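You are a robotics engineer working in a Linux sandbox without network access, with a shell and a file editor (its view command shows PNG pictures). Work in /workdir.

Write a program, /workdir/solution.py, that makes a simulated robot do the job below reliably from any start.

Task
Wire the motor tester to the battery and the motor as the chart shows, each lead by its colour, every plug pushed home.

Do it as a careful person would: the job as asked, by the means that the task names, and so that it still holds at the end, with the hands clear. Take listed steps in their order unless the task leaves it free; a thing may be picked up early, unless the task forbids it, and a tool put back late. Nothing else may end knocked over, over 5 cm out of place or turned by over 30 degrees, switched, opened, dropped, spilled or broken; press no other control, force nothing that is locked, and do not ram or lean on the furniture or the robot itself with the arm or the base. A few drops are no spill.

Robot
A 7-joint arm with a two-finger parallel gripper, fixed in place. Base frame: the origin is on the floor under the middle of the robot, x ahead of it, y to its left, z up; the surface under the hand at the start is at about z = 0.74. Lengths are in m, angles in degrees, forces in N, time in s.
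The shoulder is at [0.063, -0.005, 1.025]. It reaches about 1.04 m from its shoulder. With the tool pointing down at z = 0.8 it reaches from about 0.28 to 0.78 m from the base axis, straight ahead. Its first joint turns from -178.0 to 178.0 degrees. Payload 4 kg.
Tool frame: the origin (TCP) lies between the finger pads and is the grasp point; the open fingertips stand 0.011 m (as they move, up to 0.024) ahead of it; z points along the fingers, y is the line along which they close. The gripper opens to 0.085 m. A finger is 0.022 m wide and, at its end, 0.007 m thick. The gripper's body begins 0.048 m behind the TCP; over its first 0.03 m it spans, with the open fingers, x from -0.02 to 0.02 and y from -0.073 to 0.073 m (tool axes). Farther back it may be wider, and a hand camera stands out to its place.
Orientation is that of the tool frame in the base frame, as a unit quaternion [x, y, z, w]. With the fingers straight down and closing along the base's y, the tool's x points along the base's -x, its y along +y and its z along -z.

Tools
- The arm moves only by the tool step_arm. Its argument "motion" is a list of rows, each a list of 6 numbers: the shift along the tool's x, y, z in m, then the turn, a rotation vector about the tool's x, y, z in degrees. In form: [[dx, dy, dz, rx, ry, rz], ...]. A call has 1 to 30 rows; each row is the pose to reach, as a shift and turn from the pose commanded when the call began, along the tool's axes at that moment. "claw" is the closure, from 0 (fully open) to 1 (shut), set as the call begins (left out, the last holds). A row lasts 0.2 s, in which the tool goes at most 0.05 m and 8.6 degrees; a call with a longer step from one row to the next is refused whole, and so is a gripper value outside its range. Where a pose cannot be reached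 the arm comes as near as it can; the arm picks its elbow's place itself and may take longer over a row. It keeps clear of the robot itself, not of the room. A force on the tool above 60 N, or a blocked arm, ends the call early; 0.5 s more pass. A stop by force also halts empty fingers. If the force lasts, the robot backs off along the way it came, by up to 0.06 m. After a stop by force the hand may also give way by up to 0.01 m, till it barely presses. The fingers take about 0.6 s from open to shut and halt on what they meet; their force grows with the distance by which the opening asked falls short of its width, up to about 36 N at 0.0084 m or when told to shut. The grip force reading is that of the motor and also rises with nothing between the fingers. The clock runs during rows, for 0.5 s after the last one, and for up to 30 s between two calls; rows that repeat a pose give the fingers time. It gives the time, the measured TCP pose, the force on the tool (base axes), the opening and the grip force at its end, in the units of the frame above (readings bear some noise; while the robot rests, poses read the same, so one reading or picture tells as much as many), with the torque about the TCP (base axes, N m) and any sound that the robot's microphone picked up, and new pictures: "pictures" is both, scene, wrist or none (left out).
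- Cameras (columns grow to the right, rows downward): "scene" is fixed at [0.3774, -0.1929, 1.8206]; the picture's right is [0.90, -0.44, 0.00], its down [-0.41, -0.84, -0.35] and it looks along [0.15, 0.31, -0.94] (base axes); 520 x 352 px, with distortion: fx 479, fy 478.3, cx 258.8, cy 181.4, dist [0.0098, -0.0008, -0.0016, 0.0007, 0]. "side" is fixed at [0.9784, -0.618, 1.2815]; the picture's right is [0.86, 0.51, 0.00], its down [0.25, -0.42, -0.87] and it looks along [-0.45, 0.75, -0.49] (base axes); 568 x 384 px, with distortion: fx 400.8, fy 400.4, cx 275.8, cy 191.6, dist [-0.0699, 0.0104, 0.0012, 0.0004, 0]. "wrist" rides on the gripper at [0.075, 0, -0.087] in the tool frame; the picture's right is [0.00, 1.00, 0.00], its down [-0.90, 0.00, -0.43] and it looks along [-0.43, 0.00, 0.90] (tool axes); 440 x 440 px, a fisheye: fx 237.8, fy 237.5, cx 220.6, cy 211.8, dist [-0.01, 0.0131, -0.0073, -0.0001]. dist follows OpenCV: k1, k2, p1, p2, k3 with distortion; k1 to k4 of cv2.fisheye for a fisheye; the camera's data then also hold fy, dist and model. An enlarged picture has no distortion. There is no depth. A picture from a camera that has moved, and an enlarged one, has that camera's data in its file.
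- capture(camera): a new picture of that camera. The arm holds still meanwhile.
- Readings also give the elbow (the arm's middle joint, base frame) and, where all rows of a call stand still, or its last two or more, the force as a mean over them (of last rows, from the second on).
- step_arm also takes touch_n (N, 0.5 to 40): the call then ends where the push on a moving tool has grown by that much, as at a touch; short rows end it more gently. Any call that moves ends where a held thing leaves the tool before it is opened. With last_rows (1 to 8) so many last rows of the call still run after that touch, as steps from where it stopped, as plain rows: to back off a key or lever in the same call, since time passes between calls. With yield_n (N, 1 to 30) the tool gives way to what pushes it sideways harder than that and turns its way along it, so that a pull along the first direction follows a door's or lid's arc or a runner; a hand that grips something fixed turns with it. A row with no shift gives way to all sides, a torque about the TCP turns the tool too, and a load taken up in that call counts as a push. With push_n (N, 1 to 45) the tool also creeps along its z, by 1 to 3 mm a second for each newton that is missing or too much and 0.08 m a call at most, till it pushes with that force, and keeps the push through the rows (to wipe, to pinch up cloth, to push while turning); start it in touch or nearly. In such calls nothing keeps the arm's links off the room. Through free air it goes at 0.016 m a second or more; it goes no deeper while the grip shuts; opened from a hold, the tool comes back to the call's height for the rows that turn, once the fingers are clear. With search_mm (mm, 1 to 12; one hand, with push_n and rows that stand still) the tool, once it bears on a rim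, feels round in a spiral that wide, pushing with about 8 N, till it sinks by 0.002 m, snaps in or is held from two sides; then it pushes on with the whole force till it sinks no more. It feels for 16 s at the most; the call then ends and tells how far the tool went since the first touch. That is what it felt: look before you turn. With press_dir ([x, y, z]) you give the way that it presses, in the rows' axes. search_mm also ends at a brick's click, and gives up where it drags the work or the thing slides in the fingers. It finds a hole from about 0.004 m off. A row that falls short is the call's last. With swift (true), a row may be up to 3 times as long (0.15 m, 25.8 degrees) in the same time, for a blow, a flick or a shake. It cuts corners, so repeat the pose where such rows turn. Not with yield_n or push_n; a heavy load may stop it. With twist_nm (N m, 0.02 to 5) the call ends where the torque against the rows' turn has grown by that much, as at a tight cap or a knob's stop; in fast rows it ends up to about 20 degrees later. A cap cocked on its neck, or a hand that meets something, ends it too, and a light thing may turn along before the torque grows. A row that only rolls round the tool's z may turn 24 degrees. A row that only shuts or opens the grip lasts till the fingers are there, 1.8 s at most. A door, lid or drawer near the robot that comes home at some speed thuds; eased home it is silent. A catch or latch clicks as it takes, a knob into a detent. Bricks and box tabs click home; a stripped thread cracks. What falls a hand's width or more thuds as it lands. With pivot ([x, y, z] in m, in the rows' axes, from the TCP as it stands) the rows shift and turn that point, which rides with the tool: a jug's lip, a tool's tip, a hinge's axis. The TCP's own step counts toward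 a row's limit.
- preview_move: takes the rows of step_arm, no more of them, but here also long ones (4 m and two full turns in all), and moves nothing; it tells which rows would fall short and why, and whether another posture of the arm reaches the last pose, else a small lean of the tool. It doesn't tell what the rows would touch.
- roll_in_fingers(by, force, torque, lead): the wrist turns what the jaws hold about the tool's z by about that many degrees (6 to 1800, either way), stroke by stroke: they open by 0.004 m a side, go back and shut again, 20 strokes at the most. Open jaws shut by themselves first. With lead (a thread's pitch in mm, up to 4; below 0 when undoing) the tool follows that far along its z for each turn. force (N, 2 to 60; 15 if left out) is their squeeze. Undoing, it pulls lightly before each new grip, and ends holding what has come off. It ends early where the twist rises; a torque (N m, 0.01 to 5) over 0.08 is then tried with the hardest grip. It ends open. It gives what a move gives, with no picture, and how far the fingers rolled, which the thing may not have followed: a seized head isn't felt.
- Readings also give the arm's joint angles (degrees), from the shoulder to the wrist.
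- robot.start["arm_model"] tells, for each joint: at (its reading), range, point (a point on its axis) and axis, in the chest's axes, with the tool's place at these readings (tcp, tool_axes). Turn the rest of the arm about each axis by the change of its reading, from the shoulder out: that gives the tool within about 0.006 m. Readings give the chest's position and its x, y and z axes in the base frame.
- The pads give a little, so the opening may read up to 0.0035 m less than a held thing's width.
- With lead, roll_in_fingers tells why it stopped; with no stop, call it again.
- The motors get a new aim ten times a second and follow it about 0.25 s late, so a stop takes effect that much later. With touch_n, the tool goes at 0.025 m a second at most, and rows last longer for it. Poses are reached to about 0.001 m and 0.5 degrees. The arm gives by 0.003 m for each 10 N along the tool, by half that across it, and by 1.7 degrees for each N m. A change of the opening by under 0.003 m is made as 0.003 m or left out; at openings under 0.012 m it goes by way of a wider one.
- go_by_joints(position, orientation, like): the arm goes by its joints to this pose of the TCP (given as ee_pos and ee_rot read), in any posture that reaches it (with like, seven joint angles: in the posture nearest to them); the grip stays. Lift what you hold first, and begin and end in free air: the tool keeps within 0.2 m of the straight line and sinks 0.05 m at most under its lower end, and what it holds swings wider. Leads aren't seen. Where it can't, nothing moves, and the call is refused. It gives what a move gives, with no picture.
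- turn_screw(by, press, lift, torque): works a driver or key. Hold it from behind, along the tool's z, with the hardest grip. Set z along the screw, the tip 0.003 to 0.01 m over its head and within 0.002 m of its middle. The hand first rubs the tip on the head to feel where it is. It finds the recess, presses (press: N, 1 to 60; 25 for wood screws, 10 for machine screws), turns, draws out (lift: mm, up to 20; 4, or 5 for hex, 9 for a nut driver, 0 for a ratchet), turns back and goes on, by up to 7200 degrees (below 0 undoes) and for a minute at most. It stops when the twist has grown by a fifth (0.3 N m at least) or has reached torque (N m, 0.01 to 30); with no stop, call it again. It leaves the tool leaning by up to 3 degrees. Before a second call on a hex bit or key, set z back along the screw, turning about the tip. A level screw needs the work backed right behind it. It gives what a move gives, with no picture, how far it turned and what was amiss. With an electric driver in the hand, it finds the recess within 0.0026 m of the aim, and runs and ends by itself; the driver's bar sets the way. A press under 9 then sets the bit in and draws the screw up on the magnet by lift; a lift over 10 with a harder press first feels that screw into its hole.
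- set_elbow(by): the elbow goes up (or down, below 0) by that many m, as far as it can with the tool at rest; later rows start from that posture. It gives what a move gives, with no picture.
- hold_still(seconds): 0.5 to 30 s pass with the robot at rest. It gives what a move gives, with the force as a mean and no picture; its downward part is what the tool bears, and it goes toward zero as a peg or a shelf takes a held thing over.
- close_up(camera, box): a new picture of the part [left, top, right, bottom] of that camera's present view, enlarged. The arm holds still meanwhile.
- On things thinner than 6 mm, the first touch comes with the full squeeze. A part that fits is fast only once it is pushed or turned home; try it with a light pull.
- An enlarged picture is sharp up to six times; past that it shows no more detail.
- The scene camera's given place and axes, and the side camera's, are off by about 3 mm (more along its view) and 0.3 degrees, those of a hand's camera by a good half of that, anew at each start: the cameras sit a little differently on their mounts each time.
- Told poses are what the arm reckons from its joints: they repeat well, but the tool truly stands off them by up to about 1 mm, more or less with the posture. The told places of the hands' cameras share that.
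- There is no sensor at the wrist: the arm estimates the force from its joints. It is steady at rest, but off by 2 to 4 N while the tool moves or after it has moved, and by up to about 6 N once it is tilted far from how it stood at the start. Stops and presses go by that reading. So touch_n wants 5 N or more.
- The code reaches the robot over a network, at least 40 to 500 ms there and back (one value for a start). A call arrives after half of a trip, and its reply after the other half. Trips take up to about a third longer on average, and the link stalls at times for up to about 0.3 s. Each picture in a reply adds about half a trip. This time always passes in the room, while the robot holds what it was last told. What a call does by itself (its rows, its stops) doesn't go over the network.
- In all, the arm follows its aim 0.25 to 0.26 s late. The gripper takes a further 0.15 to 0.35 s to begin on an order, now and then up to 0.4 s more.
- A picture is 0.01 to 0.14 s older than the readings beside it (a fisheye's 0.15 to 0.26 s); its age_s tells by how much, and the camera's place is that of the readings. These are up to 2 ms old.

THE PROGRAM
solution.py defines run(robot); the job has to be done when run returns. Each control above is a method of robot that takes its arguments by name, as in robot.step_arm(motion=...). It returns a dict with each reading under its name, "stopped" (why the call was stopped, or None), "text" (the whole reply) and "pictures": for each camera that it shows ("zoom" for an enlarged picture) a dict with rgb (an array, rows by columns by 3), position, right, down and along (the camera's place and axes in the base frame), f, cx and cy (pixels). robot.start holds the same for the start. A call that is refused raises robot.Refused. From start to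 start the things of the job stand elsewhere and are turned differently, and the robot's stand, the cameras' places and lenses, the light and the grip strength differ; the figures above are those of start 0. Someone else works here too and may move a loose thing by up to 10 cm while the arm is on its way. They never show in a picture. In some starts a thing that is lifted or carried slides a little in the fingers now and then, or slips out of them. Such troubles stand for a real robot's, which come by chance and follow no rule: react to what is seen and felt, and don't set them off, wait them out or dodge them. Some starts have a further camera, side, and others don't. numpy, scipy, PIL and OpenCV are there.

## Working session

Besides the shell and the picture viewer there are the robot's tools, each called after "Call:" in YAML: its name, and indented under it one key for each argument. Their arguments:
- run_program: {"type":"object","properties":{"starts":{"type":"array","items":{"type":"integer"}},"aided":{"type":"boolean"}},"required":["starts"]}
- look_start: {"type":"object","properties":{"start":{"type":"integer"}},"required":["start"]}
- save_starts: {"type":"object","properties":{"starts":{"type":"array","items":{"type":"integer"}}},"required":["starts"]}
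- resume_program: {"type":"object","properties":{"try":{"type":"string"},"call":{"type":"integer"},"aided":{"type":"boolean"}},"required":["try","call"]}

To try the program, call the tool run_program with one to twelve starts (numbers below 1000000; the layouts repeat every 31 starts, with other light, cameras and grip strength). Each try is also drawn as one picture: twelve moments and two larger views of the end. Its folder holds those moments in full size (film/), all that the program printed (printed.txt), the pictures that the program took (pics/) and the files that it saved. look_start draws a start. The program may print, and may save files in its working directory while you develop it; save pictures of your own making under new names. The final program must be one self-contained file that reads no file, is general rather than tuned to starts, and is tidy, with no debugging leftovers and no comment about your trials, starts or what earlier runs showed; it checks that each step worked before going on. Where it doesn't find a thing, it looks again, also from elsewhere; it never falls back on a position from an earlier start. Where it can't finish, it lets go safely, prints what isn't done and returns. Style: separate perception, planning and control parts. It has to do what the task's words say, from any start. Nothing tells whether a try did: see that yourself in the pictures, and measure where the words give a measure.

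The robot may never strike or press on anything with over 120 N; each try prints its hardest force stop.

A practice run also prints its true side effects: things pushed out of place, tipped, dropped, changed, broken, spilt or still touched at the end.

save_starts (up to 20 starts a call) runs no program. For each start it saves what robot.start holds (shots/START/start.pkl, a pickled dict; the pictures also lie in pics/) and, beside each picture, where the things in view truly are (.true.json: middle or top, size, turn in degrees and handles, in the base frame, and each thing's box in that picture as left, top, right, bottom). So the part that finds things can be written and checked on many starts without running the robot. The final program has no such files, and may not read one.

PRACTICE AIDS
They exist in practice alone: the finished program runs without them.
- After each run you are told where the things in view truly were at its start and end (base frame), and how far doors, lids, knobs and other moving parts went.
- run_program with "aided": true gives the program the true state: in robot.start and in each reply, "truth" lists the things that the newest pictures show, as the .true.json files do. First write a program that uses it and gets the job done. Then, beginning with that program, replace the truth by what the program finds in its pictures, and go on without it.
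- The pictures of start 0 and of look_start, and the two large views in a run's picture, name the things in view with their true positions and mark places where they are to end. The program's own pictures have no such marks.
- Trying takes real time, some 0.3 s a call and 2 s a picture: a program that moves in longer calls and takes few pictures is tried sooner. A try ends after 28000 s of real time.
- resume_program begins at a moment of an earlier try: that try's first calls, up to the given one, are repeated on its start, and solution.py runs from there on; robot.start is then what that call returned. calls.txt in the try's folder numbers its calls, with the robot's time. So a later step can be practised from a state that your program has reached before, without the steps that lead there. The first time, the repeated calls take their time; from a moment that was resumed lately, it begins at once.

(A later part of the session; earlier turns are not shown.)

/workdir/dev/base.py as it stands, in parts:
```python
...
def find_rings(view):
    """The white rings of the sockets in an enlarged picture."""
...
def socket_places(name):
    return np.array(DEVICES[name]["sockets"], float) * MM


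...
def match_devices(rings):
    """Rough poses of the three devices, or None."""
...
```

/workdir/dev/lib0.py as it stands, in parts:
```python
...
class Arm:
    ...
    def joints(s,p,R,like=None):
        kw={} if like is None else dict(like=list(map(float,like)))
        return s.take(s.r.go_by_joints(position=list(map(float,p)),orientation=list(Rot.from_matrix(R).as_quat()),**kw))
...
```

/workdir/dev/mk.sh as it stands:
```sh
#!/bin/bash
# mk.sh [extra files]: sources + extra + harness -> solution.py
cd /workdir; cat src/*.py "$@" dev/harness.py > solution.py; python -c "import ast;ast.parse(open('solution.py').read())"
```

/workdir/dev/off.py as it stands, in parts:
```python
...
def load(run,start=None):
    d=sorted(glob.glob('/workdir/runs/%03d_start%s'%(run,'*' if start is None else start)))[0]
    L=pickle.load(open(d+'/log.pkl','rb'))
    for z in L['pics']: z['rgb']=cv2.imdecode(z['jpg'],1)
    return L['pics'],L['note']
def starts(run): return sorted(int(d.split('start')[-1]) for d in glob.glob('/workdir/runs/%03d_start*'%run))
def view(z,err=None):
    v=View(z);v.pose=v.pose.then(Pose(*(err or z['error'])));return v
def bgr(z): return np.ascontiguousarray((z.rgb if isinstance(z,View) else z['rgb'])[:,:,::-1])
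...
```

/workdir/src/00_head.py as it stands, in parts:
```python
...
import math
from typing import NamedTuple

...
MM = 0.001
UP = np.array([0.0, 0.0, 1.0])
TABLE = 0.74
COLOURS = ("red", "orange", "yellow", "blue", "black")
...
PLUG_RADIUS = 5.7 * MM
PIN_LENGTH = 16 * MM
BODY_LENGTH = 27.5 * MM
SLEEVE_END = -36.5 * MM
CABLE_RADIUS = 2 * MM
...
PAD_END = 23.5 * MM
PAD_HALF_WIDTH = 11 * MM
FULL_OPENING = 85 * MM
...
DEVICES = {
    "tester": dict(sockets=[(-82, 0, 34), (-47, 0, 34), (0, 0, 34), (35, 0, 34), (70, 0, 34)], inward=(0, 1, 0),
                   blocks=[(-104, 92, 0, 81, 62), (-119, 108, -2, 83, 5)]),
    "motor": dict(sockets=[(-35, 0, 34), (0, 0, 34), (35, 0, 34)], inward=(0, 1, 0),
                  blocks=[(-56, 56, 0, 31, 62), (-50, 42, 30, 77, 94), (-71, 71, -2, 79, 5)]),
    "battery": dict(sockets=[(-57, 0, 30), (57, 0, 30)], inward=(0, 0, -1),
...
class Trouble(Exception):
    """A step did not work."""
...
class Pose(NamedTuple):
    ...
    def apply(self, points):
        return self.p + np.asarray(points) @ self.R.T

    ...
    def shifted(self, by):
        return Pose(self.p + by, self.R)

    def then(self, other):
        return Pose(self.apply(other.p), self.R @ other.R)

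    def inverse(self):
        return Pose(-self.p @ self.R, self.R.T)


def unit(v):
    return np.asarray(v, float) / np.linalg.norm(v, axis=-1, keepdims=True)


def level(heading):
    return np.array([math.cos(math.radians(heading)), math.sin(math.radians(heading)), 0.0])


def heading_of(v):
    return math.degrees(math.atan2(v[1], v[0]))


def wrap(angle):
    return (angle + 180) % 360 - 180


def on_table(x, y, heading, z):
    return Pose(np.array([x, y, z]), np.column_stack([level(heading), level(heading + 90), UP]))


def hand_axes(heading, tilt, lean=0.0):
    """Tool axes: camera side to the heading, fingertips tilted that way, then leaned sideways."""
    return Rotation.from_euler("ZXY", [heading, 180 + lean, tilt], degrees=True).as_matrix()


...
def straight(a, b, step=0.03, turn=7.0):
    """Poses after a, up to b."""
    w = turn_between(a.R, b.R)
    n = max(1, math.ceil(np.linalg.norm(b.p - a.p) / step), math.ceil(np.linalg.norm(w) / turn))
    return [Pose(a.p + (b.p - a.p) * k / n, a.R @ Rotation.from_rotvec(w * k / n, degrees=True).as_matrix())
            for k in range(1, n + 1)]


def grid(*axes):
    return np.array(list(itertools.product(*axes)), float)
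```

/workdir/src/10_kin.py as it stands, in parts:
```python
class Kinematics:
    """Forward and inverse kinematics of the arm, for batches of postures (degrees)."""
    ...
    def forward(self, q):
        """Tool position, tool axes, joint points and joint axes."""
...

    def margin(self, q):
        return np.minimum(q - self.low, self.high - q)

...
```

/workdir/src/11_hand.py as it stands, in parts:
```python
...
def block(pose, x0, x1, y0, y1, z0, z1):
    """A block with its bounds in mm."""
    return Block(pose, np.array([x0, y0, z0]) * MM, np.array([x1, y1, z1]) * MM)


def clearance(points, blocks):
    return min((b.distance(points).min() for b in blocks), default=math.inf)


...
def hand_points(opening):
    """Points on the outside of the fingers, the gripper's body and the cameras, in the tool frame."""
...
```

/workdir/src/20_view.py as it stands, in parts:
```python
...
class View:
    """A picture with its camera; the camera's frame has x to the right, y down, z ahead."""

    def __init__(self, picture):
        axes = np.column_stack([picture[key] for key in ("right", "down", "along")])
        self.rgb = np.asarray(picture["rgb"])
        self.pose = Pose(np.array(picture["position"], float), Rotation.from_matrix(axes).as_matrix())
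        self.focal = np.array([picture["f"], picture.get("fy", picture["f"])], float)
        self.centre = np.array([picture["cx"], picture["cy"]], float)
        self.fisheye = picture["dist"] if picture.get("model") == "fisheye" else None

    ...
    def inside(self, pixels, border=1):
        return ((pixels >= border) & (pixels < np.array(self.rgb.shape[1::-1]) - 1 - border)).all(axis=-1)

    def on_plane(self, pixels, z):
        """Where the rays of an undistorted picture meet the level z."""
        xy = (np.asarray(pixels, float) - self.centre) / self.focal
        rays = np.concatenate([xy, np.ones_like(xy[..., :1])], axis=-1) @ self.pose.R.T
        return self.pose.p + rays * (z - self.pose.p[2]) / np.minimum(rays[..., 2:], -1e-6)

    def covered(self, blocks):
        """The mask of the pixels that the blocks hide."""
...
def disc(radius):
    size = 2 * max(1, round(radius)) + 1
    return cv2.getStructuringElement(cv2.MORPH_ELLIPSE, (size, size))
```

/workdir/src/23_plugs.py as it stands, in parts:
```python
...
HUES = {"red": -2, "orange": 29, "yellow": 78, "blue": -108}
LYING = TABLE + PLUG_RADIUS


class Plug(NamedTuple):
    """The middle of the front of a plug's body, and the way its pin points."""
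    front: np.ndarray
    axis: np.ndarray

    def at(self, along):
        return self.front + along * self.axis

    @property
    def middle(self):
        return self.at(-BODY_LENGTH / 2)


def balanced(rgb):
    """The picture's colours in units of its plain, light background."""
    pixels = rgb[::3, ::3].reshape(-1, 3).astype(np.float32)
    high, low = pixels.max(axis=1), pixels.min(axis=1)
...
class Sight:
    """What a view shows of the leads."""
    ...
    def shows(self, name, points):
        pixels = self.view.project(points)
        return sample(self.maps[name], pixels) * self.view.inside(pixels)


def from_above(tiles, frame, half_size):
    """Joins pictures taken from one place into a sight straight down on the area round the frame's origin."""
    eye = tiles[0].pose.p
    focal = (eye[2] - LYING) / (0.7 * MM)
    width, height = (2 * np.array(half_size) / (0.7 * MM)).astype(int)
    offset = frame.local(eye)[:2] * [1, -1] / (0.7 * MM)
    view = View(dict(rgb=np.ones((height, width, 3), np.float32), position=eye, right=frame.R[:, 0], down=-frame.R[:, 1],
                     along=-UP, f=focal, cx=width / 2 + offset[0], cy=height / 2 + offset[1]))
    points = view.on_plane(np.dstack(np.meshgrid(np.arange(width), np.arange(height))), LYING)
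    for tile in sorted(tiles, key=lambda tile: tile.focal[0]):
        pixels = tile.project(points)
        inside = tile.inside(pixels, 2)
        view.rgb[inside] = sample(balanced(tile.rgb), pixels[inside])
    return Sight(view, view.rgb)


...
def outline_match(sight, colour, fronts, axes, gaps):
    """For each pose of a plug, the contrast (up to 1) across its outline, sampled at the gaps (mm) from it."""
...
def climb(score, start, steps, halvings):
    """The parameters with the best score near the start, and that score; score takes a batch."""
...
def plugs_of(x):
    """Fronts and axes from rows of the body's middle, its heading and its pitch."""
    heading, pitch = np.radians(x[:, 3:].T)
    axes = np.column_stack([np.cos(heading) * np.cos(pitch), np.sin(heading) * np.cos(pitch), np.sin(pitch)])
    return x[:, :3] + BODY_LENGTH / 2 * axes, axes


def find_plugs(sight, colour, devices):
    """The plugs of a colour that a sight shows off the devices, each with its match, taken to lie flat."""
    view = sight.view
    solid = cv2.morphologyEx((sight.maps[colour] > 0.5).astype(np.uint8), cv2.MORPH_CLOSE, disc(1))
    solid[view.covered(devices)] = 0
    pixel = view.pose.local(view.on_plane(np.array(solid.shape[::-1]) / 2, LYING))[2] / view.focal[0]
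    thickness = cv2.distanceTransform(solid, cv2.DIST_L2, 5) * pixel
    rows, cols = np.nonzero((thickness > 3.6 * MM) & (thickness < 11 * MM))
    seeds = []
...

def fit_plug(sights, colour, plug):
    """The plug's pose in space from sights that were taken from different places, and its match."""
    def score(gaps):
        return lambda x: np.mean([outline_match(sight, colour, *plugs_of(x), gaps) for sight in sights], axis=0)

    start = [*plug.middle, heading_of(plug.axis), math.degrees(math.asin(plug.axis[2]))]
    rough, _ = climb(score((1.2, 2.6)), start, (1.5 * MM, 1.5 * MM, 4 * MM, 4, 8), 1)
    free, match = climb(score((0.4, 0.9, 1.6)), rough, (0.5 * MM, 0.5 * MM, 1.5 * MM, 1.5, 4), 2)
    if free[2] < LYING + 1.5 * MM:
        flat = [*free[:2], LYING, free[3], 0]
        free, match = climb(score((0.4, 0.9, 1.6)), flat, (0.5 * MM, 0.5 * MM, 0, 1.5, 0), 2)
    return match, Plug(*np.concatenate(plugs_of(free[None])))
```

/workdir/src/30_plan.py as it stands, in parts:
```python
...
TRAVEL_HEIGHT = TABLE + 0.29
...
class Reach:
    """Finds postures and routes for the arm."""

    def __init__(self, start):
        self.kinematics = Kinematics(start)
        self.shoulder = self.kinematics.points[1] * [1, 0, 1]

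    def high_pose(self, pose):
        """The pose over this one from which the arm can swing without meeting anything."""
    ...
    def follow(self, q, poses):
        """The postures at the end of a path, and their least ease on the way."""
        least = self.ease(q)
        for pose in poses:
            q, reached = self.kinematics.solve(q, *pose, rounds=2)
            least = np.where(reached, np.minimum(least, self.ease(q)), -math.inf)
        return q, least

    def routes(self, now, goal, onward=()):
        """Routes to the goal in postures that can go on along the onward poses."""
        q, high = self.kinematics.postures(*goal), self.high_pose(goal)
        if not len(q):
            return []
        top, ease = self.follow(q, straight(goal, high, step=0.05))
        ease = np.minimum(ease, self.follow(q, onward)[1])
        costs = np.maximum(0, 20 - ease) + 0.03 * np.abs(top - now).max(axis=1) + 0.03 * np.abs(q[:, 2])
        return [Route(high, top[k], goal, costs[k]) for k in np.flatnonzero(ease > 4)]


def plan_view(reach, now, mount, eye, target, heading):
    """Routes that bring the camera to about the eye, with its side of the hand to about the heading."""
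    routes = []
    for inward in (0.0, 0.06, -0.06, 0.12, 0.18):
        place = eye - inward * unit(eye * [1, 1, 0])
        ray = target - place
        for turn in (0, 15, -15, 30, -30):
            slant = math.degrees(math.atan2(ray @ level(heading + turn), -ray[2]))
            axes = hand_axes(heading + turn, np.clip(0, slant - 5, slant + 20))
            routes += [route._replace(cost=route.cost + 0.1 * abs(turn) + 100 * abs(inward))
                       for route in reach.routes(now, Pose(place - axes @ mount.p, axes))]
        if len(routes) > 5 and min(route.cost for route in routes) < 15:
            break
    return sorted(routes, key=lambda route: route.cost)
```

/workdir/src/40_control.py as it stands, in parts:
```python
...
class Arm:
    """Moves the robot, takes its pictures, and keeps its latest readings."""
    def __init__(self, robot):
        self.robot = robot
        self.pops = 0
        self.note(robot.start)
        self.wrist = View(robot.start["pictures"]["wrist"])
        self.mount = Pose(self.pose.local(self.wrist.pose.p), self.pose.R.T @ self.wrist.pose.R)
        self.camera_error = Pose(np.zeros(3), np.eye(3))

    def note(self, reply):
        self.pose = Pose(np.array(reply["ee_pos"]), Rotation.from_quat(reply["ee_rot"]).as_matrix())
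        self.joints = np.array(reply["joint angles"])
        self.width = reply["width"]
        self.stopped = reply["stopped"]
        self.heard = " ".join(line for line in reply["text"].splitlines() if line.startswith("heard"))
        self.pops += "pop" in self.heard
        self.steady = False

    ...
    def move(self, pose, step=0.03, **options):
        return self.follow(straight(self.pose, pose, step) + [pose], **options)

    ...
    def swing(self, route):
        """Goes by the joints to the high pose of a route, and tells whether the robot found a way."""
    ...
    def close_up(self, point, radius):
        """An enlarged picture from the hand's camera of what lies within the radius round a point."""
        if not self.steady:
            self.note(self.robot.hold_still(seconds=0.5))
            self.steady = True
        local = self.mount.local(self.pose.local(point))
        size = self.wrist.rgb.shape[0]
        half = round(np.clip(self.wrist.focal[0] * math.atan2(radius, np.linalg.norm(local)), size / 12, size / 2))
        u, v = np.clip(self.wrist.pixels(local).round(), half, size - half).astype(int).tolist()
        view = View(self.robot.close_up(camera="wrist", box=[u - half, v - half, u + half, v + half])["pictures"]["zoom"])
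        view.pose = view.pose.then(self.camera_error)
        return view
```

```bash
cd /workdir && python - <<'E'
s=open('src/10_kin.py').read()
s=s.replace('''    def margin(self, q):''','''    def drift(self, q, offsets):
        """What takes the hand from where the readings put it to where it is, if they are off by the offsets."""
        p, R, _, _ = self.forward(np.array([q + offsets, q]))
        return Pose(p[0], R[0]).then(Pose(p[1], R[1]).inverse())

    def margin(self, q):''')
open('src/10_kin.py','w').write(s)
s=open('src/20_view.py').read()
s=s.replace('''    def __init__(self, picture):
        axes''','''    def __init__(self, picture, joints=None):
        self.joints = joints
        axes''')
open('src/20_view.py','w').write(s)
s=open('src/23_plugs.py').read()
s=s.replace('''        inside = tile.inside(pixels, 2)
''','''        inside = tile.inside(pixels, 2) & (pixels[..., 1] < tile.centre[1] + FINGER_ROW * tile.focal[1])
''').replace('''LYING = TABLE + PLUG_RADIUS
''','''LYING = TABLE + PLUG_RADIUS
FINGER_ROW = 0.06
''')
a=s.index("def find_plugs");b=s.index("def fit_plug")
s=s[:a]+'''def thickness_of(sight, colour, devices):
    """How far (m) each pixel lies within a thing of that colour; devices and bulky things count as nothing."""
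    view = sight.view
    solid = cv2.morphologyEx((sight.maps[colour] > 0.5).astype(np.uint8), cv2.MORPH_CLOSE, disc(1))
    solid[view.covered(devices)] = 0
    pixel = view.pose.local(view.on_plane(np.array(solid.shape[::-1]) / 2, LYING))[2] / view.focal[0]
    thickness = cv2.distanceTransform(solid, cv2.DIST_L2, 5) * pixel
    off_bulk = cv2.distanceTransform((thickness < 12 * MM).astype(np.uint8), cv2.DIST_L2, 5) * pixel
    return thickness * (off_bulk > 18 * MM)


def spread_out(points, spacing):
    """Those of the points that are not within the spacing of an earlier one that is kept."""
    kept = []
    while len(points):
        kept.append(points[0])
        points = points[np.linalg.norm(points - points[0], axis=1) > spacing]
    return np.array(kept).reshape(-1, 3)


def find_plugs(sight, colour, devices):
    """The plugs of a colour that a sight shows off the devices, taken to lie flat; the best match comes first."""
    thickness = thickness_of(sight, colour, devices)
    rows, cols = np.nonzero(thickness > 3.6 * MM)
    pixels = np.column_stack([cols, rows])[np.argsort(-thickness[rows, cols])]
    seeds = spread_out(sight.view.on_plane(pixels, LYING), 3 * MM)[:500]
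    x = np.array([[*seed, heading, 0] for seed in seeds for heading in range(0, 360, 10)]).reshape(-1, 5)

    def score(x):
        return outline_match(sight, colour, *plugs_of(x), gaps=(1.2, 2.6))

    values, found = outline_match(sight, colour, *plugs_of(x), gaps=(3,)) if len(x) else np.zeros(1), []
    while values.max() > 0.3 and len(found) < 16:
        start = x[values.argmax()]
        values[(np.linalg.norm(x[:, :3] - start[:3], axis=1) < 8 * MM) & (np.abs(wrap(x[:, 3] - start[3])) < 45)] = 0
        best, match = climb(score, start, (2 * MM, 2 * MM, 0, 5, 0), 2)
        found.append(Plug(*np.concatenate(plugs_of(best[None])), match))
    return distinct([plug for plug in found if plug.match > 0.5])


def distinct(plugs):
    """The plugs by their match, without those that are a poorer sighting of another."""
    plugs = sorted(plugs, key=lambda plug: -plug.match)
    return [plug for k, plug in enumerate(plugs)
            if all(np.linalg.norm(plug.middle - other.middle) > 28 * MM for other in plugs[:k])]


def find_cable(sight, colour, devices):
    """Points on a lead's cable where it runs fairly straight, each with its heading."""
    thickness = thickness_of(sight, colour, devices)
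    rows, cols = np.nonzero(thickness > 1.2 * MM)
    points = sight.view.on_plane(np.column_stack([cols, rows]), TABLE + CABLE_RADIUS)
    found = []
    for seed in spread_out(points, 8 * MM):
        near = points[np.linalg.norm(points - seed, axis=1) < 14 * MM]
        if len(near) > 10:
            (across, along), ways = np.linalg.eigh(np.cov(near[:, :2].T))
            if across < (1.6 * MM) ** 2 and along > (7 * MM) ** 2:
                found.append((near.mean(axis=0), heading_of(ways[:, 1])))
    return found


'''+s[b:]
s=s.replace('''    """The middle of the front of a plug's body, and the way its pin points."""
    front: np.ndarray
    axis: np.ndarray
''','''    """The middle of the front of a plug's body, the way its pin points, and how well that fits the pictures."""
    front: np.ndarray
    axis: np.ndarray
    match: float = 1.0
''').replace("    return match, Plug(*np.concatenate(plugs_of(free[None])))","    return Plug(*np.concatenate(plugs_of(free[None])), match)").replace("from different places, and its match.","from different places.")
s=s.replace('''    @property
    def middle(self):
        return self.at(-BODY_LENGTH / 2)
''','''    @property
    def middle(self):
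        return self.at(-BODY_LENGTH / 2)

    @property
    def pitch(self):
        return math.degrees(math.asin(self.axis[2]))
''').replace("math.degrees(math.asin(plug.axis[2]))]","plug.pitch]")
open('src/23_plugs.py','w').write(s)
E
cat > src/22_bench.py <<'E'
class Calibration(NamedTuple):
    """How far the joints' readings are off, and the camera from its given place on the hand."""
    joints: np.ndarray
    camera: Pose

    def corrected(self, kinematics, view):
        return kinematics.drift(view.joints, self.joints).then(view.pose).then(self.camera)


def refine_devices(rough, rings, kinematics):
    """The device poses and the calibration that fit the sightings of the sockets best.

    Also gives, for each device, the number of views that agree with the fit in two sockets or more.
    """
    sightings = [(name, place, ring) for name, pose in rough.items() for place in socket_places(name) for ring in rings
                 if np.linalg.norm((ring.point - pose.apply(place))[:2]) < 8 * MM]

    def unpack(x):
        poses = {name: on_table(*(pose.p[:2] + MM * d[:2]), heading_of(pose.R[:, 0]) + d[2], TABLE + MM * d[3])
                 for (name, pose), d in zip(rough.items(), x[13:].reshape(-1, 4))}
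        return poses, Calibration(x[:7], Pose(MM * x[7:10], Rotation.from_rotvec(x[10:13], degrees=True).as_matrix()))

    def misses(x):
        poses, calibration = unpack(x)
        cameras = {view: calibration.corrected(kinematics, view) for view in {ring.view for ring in rings}}
        local = [cameras[ring.view].local(poses[name].apply(place)) for name, place, ring in sightings]
        return np.array([(ring.view.pixels(p) - ring.pixel) * p[2] / ring.view.focal
                         for p, (_, _, ring) in zip(local, sightings)]).reshape(-1, 2)

    spread = np.array([0.1] * 7 + [1.5] * 3 + [0.15] * 3 + [30, 30, 20, 0.3] * len(rough))
    fit = least_squares(lambda x: np.append(misses(x) / (0.25 * MM), x / spread), 0 * spread, loss="soft_l1", max_nfev=60)
    agreeing = Counter((name, ring.view) for (name, _, ring), miss in zip(sightings, misses(fit.x))
                       if np.linalg.norm(miss) < 1 * MM)
    return *unpack(fit.x), Counter(name for (name, _), count in agreeing.items() if count >= 2)


E
cat > src/24_chart.py <<'E'
# ---- The chart -------------------------------------------------------------------------

def read_chart(view, chart):
    """The colours of the lines that leave the chart's sockets from left to right, or None.

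    The sockets stand in the order of those on the bench: battery, tester, motor.
    """
    sight, votes = Sight(view), Counter()
    across = np.arange(-0.36, 0.36, MM)
    for slope, height in itertools.product(np.arange(-0.16, 0.17, 0.04), np.arange(0.06, 0.3, 3 * MM)):
        points = chart.apply(np.column_stack([across, 0 * across, height + slope * across]))
        ink = np.array([sight.shows(colour, points) for colour in COLOURS])
        edges = np.flatnonzero(np.diff(ink.sum(axis=0) > 0.5, prepend=False, append=False)).reshape(-1, 2)
        lines = [COLOURS[ink[:, a:b].sum(axis=1).argmax()] for a, b in edges if 2 <= b - a <= 18]
        for row in (tuple(lines[k:k + 10]) for k in range(len(lines) - 9)):
            if sorted(row[2:7]) == sorted(row[:2] + row[7:]) == sorted(COLOURS):
                votes[row] += 1
    row, count = max(votes.items(), key=lambda item: item[1], default=(None, 0))
    return row if count >= 8 and count > 0.8 * votes.total() else None


E
sed -i 's/^from typing import NamedTuple/from collections import Counter\nfrom typing import NamedTuple/' src/00_head.py
cat > src/31_transfer.py <<'E'
class Socket(NamedTuple):
    device: str
    seat: Plug

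    @property
    def upright(self):
        return self.seat.pitch < -45


class Bench:
    """The devices, the chart behind them, and the plugs that are seated."""

    def __init__(self, poses):
        self.frame = poses["tester"]
        self.facing = heading_of(self.frame.R[:, 1])
        self.devices = [block(pose, *b[:4], 0, b[4]) for name, pose in poses.items() for b in DEVICES[name]["blocks"]]
        self.chart = self.frame.then(Pose(np.array([0, 0.09, 0]), Rotation.from_euler("x", -36, degrees=True).as_matrix()))
        self.sockets = [Socket(name, Plug(poses[name].apply(place), poses[name].R @ DEVICES[name]["inward"]))
                        for name in ("battery", "tester", "motor") for place in socket_places(name)]
        self.seated = {}

    def seated_blocks(self):
        seats = [self.sockets[k].seat for k in self.seated]
        return [block(Pose(s.front, hand_axes(heading_of(s.axis), s.pitch)), -48, 0, -6.5, 6.5, -6.5, 6.5) for s in seats]

    def obstacles(self):
        return self.devices + self.seated_blocks() + [block(self.chart, -330, 330, -12, 200, 0, 340)]

    def anchor(self, colour):
        """The socket that holds one end of the lead, or None."""
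        return next((self.sockets[k] for k, seated in self.seated.items() if seated == colour), None)


class Grip(NamedTuple):
    """How a plug is taken: the hand's tilt, its opening, and how far the pads reach below the plug's axis."""
    tilt: float
    opening: float
    sink: float

    def tool(self):
        """The tool's pose in the plug's frame: origin at the body's front, x along the pin, z down."""
        sin, cos = math.sin(math.radians(self.tilt)), math.cos(math.radians(self.tilt))
        p = [-SETBACK - PAD_HALF_WIDTH * cos - PAD_END * sin, 0, self.sink - PAD_HALF_WIDTH * sin - PAD_END * cos]
        return Pose(np.array(p), Rotation.from_euler("y", self.tilt, degrees=True).as_matrix())


SETBACK = 4 * MM
CARRY_HEIGHT = TABLE + 0.085
LEAD_SPAN = 0.25
PLUG_POINTS = MM * np.vstack([grid((0, -14, -28, -36), (-6, 6), (-6, 6)), [[8, 0, 0], [16, 0, 0]]])


def frame_of(state):
    """A plug's frame from its state: the place of its front, its heading, pitch and roll."""
    return Pose(state[:3], hand_axes(*state[3:]))


def between(a, b):
    """States after a, up to b, in steps that the arm makes in a row."""
    n = max(1, math.ceil(np.linalg.norm(b[:3] - a[:3]) / 0.02), math.ceil(np.linalg.norm(b[3:] - a[3:]) / 6))
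    return list(np.linspace(a, b, n + 1)[1:])


def clutter(sights, colour, frame, grip):
    """How much of the table under the fingers, and of the plug itself, other leads cover (0 to 1)."""
    half = grip.opening / 2 / MM
    tool = frame.then(grip.tool())
    sides = grid(np.arange(-11, 12, 2), (-1, 1), (7.6, half, half + 2.5, half + 5, half + 7.5, half + 11))
    tips = tool.apply(MM * np.column_stack([sides[:, 0], sides[:, 1] * sides[:, 2], np.full(len(sides), PAD_END / MM)]))
    tips[:, 2] = TABLE + 2 * CABLE_RADIUS
    body = frame.apply(MM * grid(np.arange(-36, 0, 2), (-1.5, 1.5), (-3,)))
    others = [name for name in COLOURS if name != colour]
    return np.mean([sight.shows("any", tips).mean() + sum(sight.shows(name, body).mean() for name in others)
                    for sight in sights])


def hand_clearance(poses, opening, obstacles):
    return clearance(np.concatenate([pose.apply(hand_points(opening)) for pose in poses]), obstacles)


class Transfer(NamedTuple):
    """A way to take a plug to a socket; the states are those of the plug."""
    grip: Grip
    lying: np.ndarray
    carry: list
    seat: np.ndarray
    cost: float

    def tool(self, state):
        return frame_of(state).then(self.grip.tool())

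    def lookouts(self):
        """Two poses over the plug, from which the camera sees it from its left and from its right."""
        axes = hand_axes(self.lying[3], min(self.grip.tilt, 25))
        middle = frame_of(self.lying).apply([-BODY_LENGTH / 2, 0, 0])
        return [Pose(middle - axes @ [0.024, side, 0.127], axes) for side in (-0.04, 0.04)]

    def approach(self, start):
        grasp = self.tool(self.lying)
        above = grasp.shifted(0.075 * UP)
        return straight(start, above) + straight(above, grasp)

    def path(self, start):
        """All the poses of the tool from the start on."""
        return self.approach(start) + [self.tool(state) for state in (*self.carry, self.seat)]


def grips_for(plug, colour, sights, obstacles, tilts):
    """The grips that the devices leave room for, each with its cost."""
    frame = Pose(plug.front, hand_axes(heading_of(plug.axis), plug.pitch))
    found = []
    for tilt, tilt_cost in tilts:
        options = []
        for opening, opening_cost in ((20 * MM, 0), (16 * MM, 3)):
            grip = Grip(tilt, opening, 4.7 * MM)
            lowest = frame.then(grip.tool()).apply(hand_points(opening))[:, 2].min()
            grip = grip._replace(sink=grip.sink - max(0, TABLE + 0.8 * MM - lowest))
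            grasp = frame.then(grip.tool())
            room = hand_clearance([grasp.shifted(height * UP) for height in (0, 0.02, 0.045, 0.075)], opening, obstacles)
            if room > 2 * MM:
                cost = tilt_cost + opening_cost + max(0, 6 - room / MM) + 200 * clutter(sights, colour, frame, grip)
                options.append((cost, grip))
        found += sorted(options)[:1]
    return found


def carry_states(lying, seat, height, slack):
    """The plug's way from the table, lifted by way of the slack, to where its pin is about to enter."""
    axis = frame_of(seat).R[:, 0]
    lifted, over, level_with = lying.copy(), seat.copy(), seat.copy()
    lifted[:3] = [*(lying[:2] + slack[:2]), max(height, lying[2] + 0.02)]
    over[:3] = [*(seat[:3] - (PIN_LENGTH + 10 * MM) * axis)[:2], height]
    level_with[:3] -= (PIN_LENGTH + 8 * MM) * axis
    return between(lying, lifted) + between(lifted, over) + between(over, level_with)


def plan_transfers(bench, colour, plug, sights, socket, far_end):
    """Ways, the best first, to take a plug to a socket without a twist in its lead, whose far end is given."""
    obstacles, anchor = bench.obstacles(), bench.anchor(colour)
    if socket.upright:
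        tilts = ((45, 0), (35, 4), (55, 4))
        ends = [(bench.facing + turn, -90, 0, abs(turn - 135) / 15) for turn in range(60, 271, 30)]
    else:
        tilts = ((10, 0), (25, 3), (40, 8))
        ends = [(heading_of(socket.seat.axis), 0, roll, abs(roll) / 3) for roll in (0, -15, 15)]
    chord = heading_of(plug.front - far_end)
    lying = np.array([*plug.front, chord + wrap(heading_of(plug.axis) - chord), plug.pitch, 0])
    chord += wrap(heading_of(socket.seat.front - far_end) - chord)
    slack = 0.02 * unit(far_end - plug.front) * (anchor is not None)
    transfers = []
    for grip_cost, grip in grips_for(plug, colour, sights, obstacles, tilts):
        for heading, pitch, roll, end_cost in ends:
            seat = np.array([*socket.seat.front, chord + wrap(heading - chord), pitch, roll])
            for height in CARRY_HEIGHT + np.array([0, 0.04]):
                transfer = Transfer(grip, lying, carry_states(lying, seat, height, slack), seat, grip_cost + end_cost)
                held = np.concatenate([frame_of(state).apply(PLUG_POINTS) for state in transfer.carry[3:]])
                if (clearance(held, obstacles) > 4 * MM
                        and hand_clearance(map(transfer.tool, transfer.carry), 12 * MM, obstacles) > 2 * MM
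                        and hand_clearance([transfer.tool(seat)], grip.opening, obstacles) > 1.5 * MM):
                    transfers.append(transfer)
                    break
    return sorted(transfers, key=lambda transfer: transfer.cost)


class Drag(NamedTuple):
    """A way to take a lead by its cable and lay it down elsewhere."""
    grasp: Pose
    shift: np.ndarray
    cost: float

    def above(self):
        return self.grasp.shifted(0.08 * UP)

    def carry(self):
        lifted, end = self.grasp.shifted(0.06 * UP), self.grasp.shifted(self.shift + 6 * MM * UP)
        over = lifted.shifted(self.shift)
        return straight(self.grasp, lifted, 0.02) + straight(lifted, over, 0.02) + straight(over, end, 0.02)

    def path(self):
        return straight(self.above(), self.grasp) + self.carry()


CABLE_OPENING = 16 * MM


def crowding(sights, bench, colour, place):
    """How bad a place on the table is for a plug to lie: near the devices or the edge, or among other leads."""
    x, y, _ = bench.frame.local(place)
    around = place + MM * grid(np.arange(-36, 37, 3), np.arange(-36, 37, 3), (0,))
    others = max(sum(sight.shows(name, around).mean() for name in COLOURS if name != colour) for sight in sights)
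    return 200 * others + 500 * (max(0, y + 0.11) + max(0, -0.24 - y) + max(0, abs(x) - 0.36))


def plan_drags(bench, colour, sights, cable, target):
    """Ways, the best first, to bring the end of a lead that lies at the target into the open."""
    obstacles, anchor = bench.obstacles(), bench.anchor(colour)
    shifts = grid(np.arange(-0.12, 0.13, 0.03), np.arange(-0.21, 0.1, 0.03), (0,)) @ bench.frame.R.T
    shifts = shifts[np.linalg.norm(shifts, axis=1) > 0.04]
    costs = np.array([crowding(sights, bench, colour, target + shift) + 40 * np.linalg.norm(shift) for shift in shifts])
    drags = []
    for point, heading in cable:
        distance = np.linalg.norm(point - target)
        allowed = bench.frame.local(point + shifts)[:, 1] > -0.29
        if anchor is not None:
            root = anchor.seat.at(SLEEVE_END)
            length = max(np.linalg.norm(point - root), LEAD_SPAN - 1.1 * distance)
            allowed &= np.linalg.norm(point + shifts + 0.06 * UP - root, axis=1) < length
        for turn in (0, 180):
            frame = Pose(point + (SETBACK + PAD_HALF_WIDTH) * level(heading + turn), hand_axes(heading + turn, 0))
            grip = Grip(0, CABLE_OPENING, CABLE_RADIUS - 0.4 * MM)
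            grasp = frame.then(grip.tool())
            if not allowed.any() or hand_clearance([grasp, grasp.shifted(0.03 * UP)], CABLE_OPENING, obstacles) < 2 * MM:
                continue
            best = np.where(allowed, costs, math.inf).argmin()
            cost = costs[best] + 200 * abs(distance - 0.045) + 200 * clutter(sights, colour, frame, grip)
            drags.append(Drag(grasp, shifts[best], cost))
    drags.sort(key=lambda drag: drag.cost)
    return [drag for drag in drags[:16] if hand_clearance(drag.path(), CABLE_OPENING, obstacles) > 2 * MM]


def plan_order(wiring, sockets, depth):
    """The order of the sockets, such that no lead is in the way of a later plug.

    Leads between front sockets come first, the nearest to the devices before the others. The arches up to the
    battery come last, the inner one before the outer one.
    """
    arched = [wiring[k] for k, socket in enumerate(sockets) if socket.upright]
    flat = sorted((colour for colour in COLOURS if colour not in arched), key=depth)
    order = [k for colour in flat for k in range(len(sockets)) if wiring[k] == colour]
    order += [k for k, socket in enumerate(sockets) if wiring[k] in arched and not socket.upright]
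    return order + [k for k, socket in enumerate(sockets) if socket.upright][::-1]


E
python - <<'E'
s=open('/workdir/src/30_plan.py').read()
s=s.replace('''    def __init__(self, start):
        self.kinematics = Kinematics(start)
        self.shoulder = self.kinematics.points[1] * [1, 0, 1]''','''    def __init__(self, kinematics):
        self.kinematics = kinematics
        self.shoulder = kinematics.points[1] * [1, 0, 1]''')
s=s.replace("+ 0.03 * np.abs(q[:, 2])\n","+ 0.03 * np.abs(q[:, 2])\n")
s=s.replace("    return sorted(routes, key=lambda route: route.cost)\n\n","    return routes\n\n\n")
open('/workdir/src/30_plan.py','w').write(s)
s=open('/workdir/src/40_control.py').read()
s=s.replace('''        self.pops = 0
        self.note(robot.start)''','''        self.kinematics = Kinematics(robot.start)
        self.calibration = Calibration(np.zeros(7), Pose(np.zeros(3), np.eye(3)))
        self.pops = 0
        self.note(robot.start)''').replace('''        self.camera_error = Pose(np.zeros(3), np.eye(3))
''','').replace('''        self.pose = Pose(np.array(reply["ee_pos"]), Rotation.from_quat(reply["ee_rot"]).as_matrix())
        self.joints = np.array(reply["joint angles"])
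''','''        self.joints = np.array(reply["joint angles"])
        told = Pose(np.array(reply["ee_pos"]), Rotation.from_quat(reply["ee_rot"]).as_matrix())
        self.pose = self.kinematics.drift(self.joints, self.calibration.joints).then(told)
''').replace('''        view = View(self.robot.close_up(camera="wrist", box=[u - half, v - half, u + half, v + half])["pictures"]["zoom"])
        view.pose = view.pose.then(self.camera_error)
        return view
''','''        reply = self.robot.close_up(camera="wrist", box=[u - half, v - half, u + half, v + half])
        view = View(reply["pictures"]["zoom"], self.joints)
        view.pose = self.calibration.corrected(self.kinematics, view)
        return view

    def push(self, plug, search):
        """Feels for the socket with a plug that is given in the tool frame, and pushes it in."""
        self.note(self.robot.step_arm(motion=[[0.0] * 6] * 10, push_n=22, search_mm=search,
                                      press_dir=plug.R[:, 0].tolist(), pivot=plug.apply([PIN_LENGTH, 0, 0]).tolist()))

''')
open('/workdir/src/40_control.py','w').write(s)
E
cat > src/50_job.py <<'E'
# ======================================================================================
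# The job
# ======================================================================================

class Job:
    def __init__(self, robot):
        self.arm = Arm(robot)
        self.reach = Reach(self.arm.kinematics)
        self.bench = None
        self.wiring = None

    # ---- Getting about -----------------------------------------------------------------

    def rise(self):
        if self.arm.pose.p[2] < TRAVEL_HEIGHT - 0.01:
            self.arm.move(self.reach.high_pose(self.arm.pose), step=0.04)

    def travel(self, routes):
        """Takes the best of the routes for which the robot finds a way, and gives it."""
        for route in sorted(routes, key=lambda route: route.cost)[:8]:
            self.rise()
            if self.arm.swing(route):
                if np.linalg.norm(route.goal.p - route.high.p) > 2 * MM and not self.arm.move(route.goal, step=0.04):
                    raise Trouble(f"the arm was stopped: {self.arm.stopped}")
                return route
        raise Trouble("the arm finds no way there")

    def look(self, eye, target, heading=None):
        """Brings the camera to about the eye, and tells whether that worked."""
        heading = heading_of(eye - target) if heading is None else heading
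        try:
            self.travel(plan_view(self.reach, self.arm.joints, self.arm.mount, eye, target, heading))
        except Trouble:
            return False
        return True

    # ---- Looking -----------------------------------------------------------------------

    def search_devices(self):
        """Looks round until the sockets of all three devices are seen, and gives their rough poses."""
        rings = []
        for radius, azimuth in itertools.product((0.37, 0.45, 0.3), (25, -10, 60, -45, 95)):
            row = level(azimuth) * (radius + 0.25) + (TABLE + 0.03) * UP
            if self.look(level(azimuth) * radius + (TABLE + 0.35) * UP, row):
                for side in (-0.24, -0.08, 0.08, 0.24):
                    rings += find_rings(self.arm.close_up(row + side * level(azimuth + 90), 0.13))
                poses = match_devices(rings)
                if poses:
                    return poses
        raise Trouble("the tester, the battery and the motor are not all to be found")

    def measure_bench(self):
        """Looks at each device from several sides, which also calibrates the camera and the joints."""
        rough, rings = self.search_devices(), []
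        centres = {name: pose.apply(socket_places(name).mean(axis=0)) for name, pose in rough.items()}
        names = ("motor", "tester", "battery")
        for side, ahead, height in ((0.07, 0.17, 0.25), (0.02, 0.16, 0.19), (0.12, 0.2, 0.22)):
            for name, sign in itertools.product(names, (1, -1)):
                if self.look(rough[name].apply([sign * side, -ahead, height]), centres[name]):
                    rings += find_rings(self.arm.close_up(centres[name], 0.105))
            for heading in heading_of(rough["battery"].R[:, 1]) + np.array([60, -60]):
                if self.look(centres["battery"] + side * level(heading) + 0.2 * UP, centres["battery"], heading):
                    rings += find_rings(self.arm.close_up(centres["battery"], 0.08))
            poses, calibration, views = refine_devices(rough, rings, self.arm.kinematics)
            names = [name for name in rough if views[name] < 2]
            if not names:
                self.arm.calibration, self.bench = calibration, Bench(poses)
                return
        raise Trouble(f"the sockets of the {names[0]} can't be made out")

    def read_wiring(self):
        middle = self.bench.chart.apply([0, 0, 0.17])
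        for eye in ((0, -0.12, 0.38), (0.1, -0.05, 0.36), (-0.1, -0.18, 0.34)):
            if self.look(self.bench.frame.apply(eye), middle):
                self.wiring = read_chart(self.arm.close_up(middle, 0.3), self.bench.chart)
                if self.wiring:
                    return
        raise Trouble("the chart can't be read")

    def overlook(self, x):
        """A sight from above on the table before the devices, round x along their row, or None."""
        area = self.bench.frame.shifted(self.bench.frame.R @ [x, -0.11, 0])
        if not self.look(area.apply([0, -0.01, 0.4]), area.apply([0, -0.01, 0]), self.bench.facing):
            return None
        tiles = [self.arm.close_up(area.apply(corner), 0.14) for corner in grid((-0.125, 0.125), (0.08, -0.1), (0,))]
        return from_above(tiles, area, (0.3, 0.22))

    def find_lead(self, colour):
        """The loose plugs of a lead, and the sights that were taken to find them."""
        ends = [self.bench.frame.local(s.seat.front)[0] for s, c in zip(self.bench.sockets, self.wiring) if c == colour]
        usual = 0.17 if np.mean(ends) > 0 else -0.21
        wanted = 2 if self.bench.anchor(colour) is None else 1
        sights, plugs = [], []
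        for x in (usual, -0.3 * usual, 1.9 * usual, -1.4 * usual):
            sight = self.overlook(x)
            if sight is not None:
                sights.append(sight)
                plugs = distinct(plugs + find_plugs(sight, colour, self.bench.devices + self.bench.seated_blocks()))
                if sum(plug.match > 0.65 for plug in plugs) >= wanted:
                    break
        return plugs[:wanted], sights

    def inspect(self, colour, plug, transfer):
        """The plug as it lies now, from two close views, and those sights."""
        sights = []
        for pose in transfer.lookouts():
            if sights and not self.arm.move(pose):
                raise Trouble(f"the arm was stopped: {self.arm.stopped}")
            sights.append(Sight(self.arm.close_up(plug.middle, 0.055)))
        fits = [fit_plug(sights, colour, seen) for seen in find_plugs(sights[0], colour, self.bench.devices)[:1] + [plug]]
        plug = max(fits, key=lambda fit: fit.match)
        if plug.match < 0.45:
            raise Trouble("the plug is no longer where it was")
        return plug, sights

    # ---- Handling ----------------------------------------------------------------------

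    def descend(self, grasp, opening):
        """Sets the open fingers down from the pose above, feeling for the last stretch."""
        self.arm.follow(straight(self.arm.pose, grasp.shifted(0.075 * UP)), claw=1 - opening / FULL_OPENING)
        self.arm.move(grasp.shifted(0.02 * UP), step=0.02)
        if self.arm.stopped or not self.arm.move(grasp, step=0.004, touch_n=12) and self.arm.pose.p[2] > grasp.p[2] + 2 * MM:
            raise Trouble("something is under the fingers")

    def let_go(self):
        """Opens the fingers a little and draws them back."""
        self.arm.grip(20 * MM)
        self.arm.move(self.arm.pose.shifted(-0.04 * self.arm.pose.R[:, 2]), step=0.015)

    def pick(self, colour, plug, sights, socket, far_end):
        """Takes the plug and gives the way on to the socket, or gives None if there is no way to do so."""
        options = []
        for transfer in plan_transfers(self.bench, colour, plug, sights, socket, far_end):
            if transfer.cost < min([40] + [route.cost for route, _ in options]):
                start, second = transfer.lookouts()
                routes = self.reach.routes(self.arm.joints, start, straight(start, second) + transfer.path(second))
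                options += [(route._replace(cost=route.cost + transfer.cost), transfer) for route in routes]
        if not options:
            return None
        taken = self.travel([route for route, _ in options])
        plug, sights = self.inspect(colour, plug, next(transfer for route, transfer in options if route is taken))
        best, least = None, 70
        for transfer in plan_transfers(self.bench, colour, plug, sights, socket, far_end):
            if transfer.cost < least:
                ease = self.reach.follow(self.arm.joints[None], transfer.path(self.arm.pose))[1][0]
                if ease > 2 and transfer.cost + max(0, 20 - ease) < least:
                    best, least = transfer, transfer.cost + max(0, 20 - ease)
        if best is None:
            return None
        self.descend(best.tool(best.lying), best.grip.opening)
        self.arm.grip(0)
        if abs(self.arm.width - 2 * PLUG_RADIUS) > 1.8 * MM:
            raise Trouble(f"the fingers shut to {self.arm.width / MM:.1f} mm, which is not a plug")
        return best

    def insert(self, transfer):
        """Carries the plug that was just taken to its socket and pushes it home."""
        held = self.arm.pose.inverse().then(frame_of(transfer.lying))
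        held = Pose(held.p * [1, 0, 1], transfer.grip.tool().R.T)
        self.arm.close_up(self.arm.pose.then(held).apply([-0.008, 0, 0]), 0.035)
        if not self.arm.follow([frame_of(state).then(held.inverse()) for state in transfer.carry]):
            raise Trouble(f"the carry was cut short: {self.arm.stopped}")
        self.arm.close_up(self.arm.pose.then(held).apply([-0.008, 0, 0]), 0.035)
        seat = frame_of(transfer.seat)
        for search in (4, 7):
            before = seat.shifted(-(PIN_LENGTH + 3 * MM) * seat.R[:, 0]).then(held.inverse())
            for _ in range(2):
                self.arm.move(before, step=0.005)
            self.arm.push(held, search)
            short = -seat.local(self.arm.pose.then(held).p)[0]
            if "snap" in self.arm.heard and short < 8 * MM:
                return
        raise Trouble("the plug does not go in")

    def drag(self, colour, sights, target):
        """Takes the lead by its cable near the target, or far from its seated end, and lays that part in the open."""
        hidden = self.bench.devices + self.bench.seated_blocks()
        cable = [found for sight in sights for found in find_cable(sight, colour, hidden)]
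        if not cable:
            raise Trouble("the lead is not to be found")
        if target is None:
            anchor = self.bench.anchor(colour)
            root = cable[0][0] if anchor is None else anchor.seat.front
            target = max((point for point, _ in cable), key=lambda point: np.linalg.norm(point - root))
        options = [(route._replace(cost=route.cost + drag.cost), drag)
                   for drag in plan_drags(self.bench, colour, sights, cable, target)
                   for route in self.reach.routes(self.arm.joints, drag.above(), drag.path())]
        taken = self.travel([route for route, _ in options])
        drag = next(drag for route, drag in options if route is taken)
        self.descend(drag.grasp, CABLE_OPENING)
        self.arm.grip(0)
        if not 1 * MM < self.arm.width < 6 * MM:
            raise Trouble(f"the fingers shut to {self.arm.width / MM:.1f} mm, which is not a cable")
        self.arm.follow(drag.carry())
        self.let_go()

    def attempt(self, index):
        """Seats a plug in a socket, or else clears the way for that."""
        bench, colour, socket = self.bench, self.wiring[index], self.bench.sockets[index]
        plugs, sights = self.find_lead(colour)
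        if not plugs:
            return self.drag(colour, sights, None)
        anchor = bench.anchor(colour)
        if anchor is not None:
            far_end = anchor.seat.at(SLEEVE_END)
        else:
            partner = next(bench.sockets[k] for k, c in enumerate(self.wiring) if c == colour and k != index)
            plugs.sort(key=lambda plug: plug.front @ (partner.seat.front - socket.seat.front))
            far_end = plugs[1].front if len(plugs) > 1 else plugs[0].at(-LEAD_SPAN)
            if len(plugs) > 1 and not grips_for(plugs[1], colour, sights, bench.obstacles(), ((10, 0),)):
                return self.drag(colour, sights, plugs[1].middle)
        transfer = self.pick(colour, plugs[0], sights, socket, far_end)
        if transfer is None:
            return self.drag(colour, sights, plugs[0].middle)
        try:
            self.insert(transfer)
            bench.seated[index] = colour
        except Trouble:
            self.put_back(transfer)
            raise
        self.let_go()

    def put_back(self, transfer):
        if self.arm.width > 2 * MM:
            way = [transfer.tool(state) for state in transfer.carry[::-1]]
            nearest = np.argmin([np.linalg.norm(pose.p - self.arm.pose.p) for pose in way])
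            self.arm.follow(straight(self.arm.pose, way[nearest], 0.01) + way[nearest:])

    def run(self):
        self.measure_bench()
        self.read_wiring()
        self.arm.grip(20 * MM)
        sight = self.overlook(0.17)

        def depth(colour):
            cable = [] if sight is None else find_cable(sight, colour, self.bench.devices)
            return -np.mean([self.bench.frame.local(point)[1] for point, _ in cable]) if cable else math.inf

        for index in plan_order(self.wiring, self.bench.sockets, depth):
            for _ in range(6):
                try:
                    self.attempt(index)
                except Trouble as trouble:
                    print(f"The {self.wiring[index]} lead to the {self.bench.sockets[index].device}: {trouble}.")
                    self.let_go()
                if index in self.bench.seated:
                    break
        self.rise()


def run(robot):
    Job(robot).run()
E
cat > dev/harness.py <<'E'

# ---------------- dev harness (never part of the final file) ----------------
import pickle, inspect, time as _time, traceback
LOG = []
NOTE = {'ev': []}
def ev(*a):
    NOTE['ev'].append('[%s|%.0f|p%d] ' % (NOTE.get('calls'), NOTE.get('clock', 0), len(LOG)) + ' '.join(str(np.round(x, 2).tolist()) if isinstance(x, (float, np.ndarray)) else str(x) for x in a))
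_close_up = Arm.close_up
def _logged_close_up(self, point, radius):
    view = _close_up(self, point, radius)
    stack = [f.function for f in inspect.stack(0)[1:6] if not f.function.startswith(('<', '_'))]
    LOG.append(dict(jpg=cv2.imencode('.png', view.rgb)[1], position=view.pose.p, right=view.pose.R[:, 0], down=view.pose.R[:, 1], along=view.pose.R[:, 2],
                    f=view.focal[0], cx=view.centre[0], cy=view.centre[1], tag=stack[0], stack=stack, tp=self.pose.p, tR=self.pose.R, q=self.joints,
                    width=self.width, call=NOTE.get('calls', 0), point=np.array(point), what=NOTE.get('what'), held=NOTE.get('held')))
    return view
Arm.close_up = _logged_close_up
def _wrap(owner, name, after, before=None):
    f = owner[name] if isinstance(owner, dict) else getattr(owner, name)
    def _g(*a, **k):
        if before: before(*a, **k)
        try: out = f(*a, **k)
        except Trouble as t:
            if name == 'attempt': ev('TROUBLE', t)
            raise
        if after: after(out, *a, **k)
        return out
    if isinstance(owner, dict): owner[name] = _g
    else: setattr(owner, name, _g)
def _loc(p): return (NOTE['frame'].local(p) * 1e3).round().astype(int).tolist()
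def _pl(p): return '(%s h%.0f p%.0f m%.2f)' % (_loc(p.middle), wrap(heading_of(p.axis) - heading_of(NOTE['frame'].R[:, 0])), p.pitch, p.match)
def _bench(out, job):
    NOTE['frame'] = job.bench.frame
    ev('calib', job.arm.calibration.joints, job.arm.calibration.camera.p * 1e3)
def _refined(out, *a):
    NOTE['poses'] = {k: tuple(v) for k, v in out[0].items()}; NOTE['calib'] = (out[1].joints, tuple(out[1].camera)); ev('views', dict(out[2]))
def _attempt(job, index):
    NOTE['what'] = (job.wiring[index], index, dict(job.bench.seated)); ev('== attempt', job.wiring[index], index)
def _pushed(out, arm, plug, search):
    seat = JOB[0].bench.sockets[NOTE['what'][1]].seat; at = arm.pose.then(plug); tip = at.apply([PIN_LENGTH, 0, 0])
    fr = Pose(seat.at(PIN_LENGTH), at.R)
    ev('push', search, 'tip', fr.local(tip) * 1e3, 'ang %.1f' % math.degrees(math.acos(min(1, at.R[:, 0] @ seat.axis))), arm.heard, '|', (arm.stopped or '')[:90], 'w %.1f' % (arm.width * 1e3))
JOB = []
_wrap(Job, '__init__', lambda out, job, r: JOB.append(job))
_wrap(Job, 'measure_bench', _bench)
_wrap(globals(), 'refine_devices', _refined)
_wrap(Job, 'read_wiring', lambda out, job: ev('wiring', ''.join(c[0] if c != 'black' else 'k' for c in job.wiring)))
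_wrap(Job, 'attempt', None, _attempt)
_wrap(Job, 'find_lead', lambda out, *a: ev('found', *map(_pl, out[0]), len(out[1])))
_wrap(Job, 'inspect', lambda out, *a: ev('inspect', _pl(out[0])))
_wrap(Job, 'pick', lambda t, job, *a: ev('pick', None) if t is None else ev('pick tilt %d open %.0f sink %.1f cost %.0f turn %.0f end %.0f roll %.0f w %.1f' % (t.grip.tilt, t.grip.opening * 1e3, t.grip.sink * 1e3, t.cost, t.seat[3] - t.lying[3], wrap(t.seat[3] - job.bench.facing), t.seat[5], job.arm.width * 1e3), NOTE['q']))
_wrap(Job, 'drag', lambda out, job, *a: ev('dragged to', _loc(job.arm.pose.p)), lambda job, c, s, t, *a: ev('drag', None if t is None else _loc(t)))
_wrap(Job, 'descend', lambda out, job, g, o: ev('down at', _loc(g.p), 'err', g.local(job.arm.pose.p) * 1e3))
_wrap(Arm, 'push', _pushed)
class _Robot:
    def __init__(s, r): s.r = r; s.start = r.start; s.Refused = r.Refused
    def __getattr__(s, name):
        f = getattr(s.r, name)
        def call(**kw):
            try: out = f(**kw)
            except s.r.Refused as e:
                ev('REFUSED', name, str(e)[:60], NOTE.get('q'), np.round(kw.get('like', 0)).astype(int).tolist()); raise
            NOTE['calls'] = NOTE.get('calls', 0) + 1
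            if 'clock' in out: NOTE['clock'] = out['clock']
            if 'joint angles' in out: NOTE['q'] = [round(a) for a in out['joint angles']]
            if 'search_mm' not in kw:
                if out.get('stopped'): ev('STOP', name, out['stopped'][:120], out.get('contact_force'))
                for l in out['text'].splitlines():
                    if l.startswith('heard'): ev('HEARD', name, l)
            return out
        return call
_run = run
def run(robot):
    t = _time.process_time()
    try: _run(_Robot(robot))
    except Exception: ev(traceback.format_exc()[-1200:]); print(traceback.format_exc()[-300:])
    finally:
        if 'frame' in NOTE: NOTE['frame'] = tuple(NOTE['frame'])
        pickle.dump(dict(pics=LOG, note=NOTE), open('log.pkl', 'wb'))
        open('ev.txt', 'w').write('\n'.join(NOTE['ev']) + '\n')
        print('seated', len(JOB[0].bench.seated) if JOB and JOB[0].bench else None, 'cpu %.0f' % (_time.process_time() - t))
E
sed -i "s/^def view(z,err=None):/def view(z):/; s/    v=View(z);v.pose=v.pose.then(Pose(\*(err or z\['error'\])));return v/    return View(z,z['q'])/" dev/off.py
dev/mk.sh; python - <<'E'
from dev.off import *
import time
for s in starts(13):
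    P,N=load(13,s);B=Bench({k:Pose(*v) for k,v in N['poses'].items()});t=time.time()
    print([read_chart(view(z),B.chart) for z in P if z['tag']=='chart'],time.time()-t)
E
```

```text
[('red', 'black', 'red', 'black', 'blue', 'yellow', 'orange', 'blue', 'yellow', 'orange')] 0.29662656784057617
[('red', 'black', 'red', 'black', 'blue', 'yellow', 'orange', 'blue', 'yellow', 'orange')] 0.29616832733154297
[('red', 'black', 'red', 'black', 'blue', 'yellow', 'orange', 'blue', 'yellow', 'orange')] 0.30408644676208496
```

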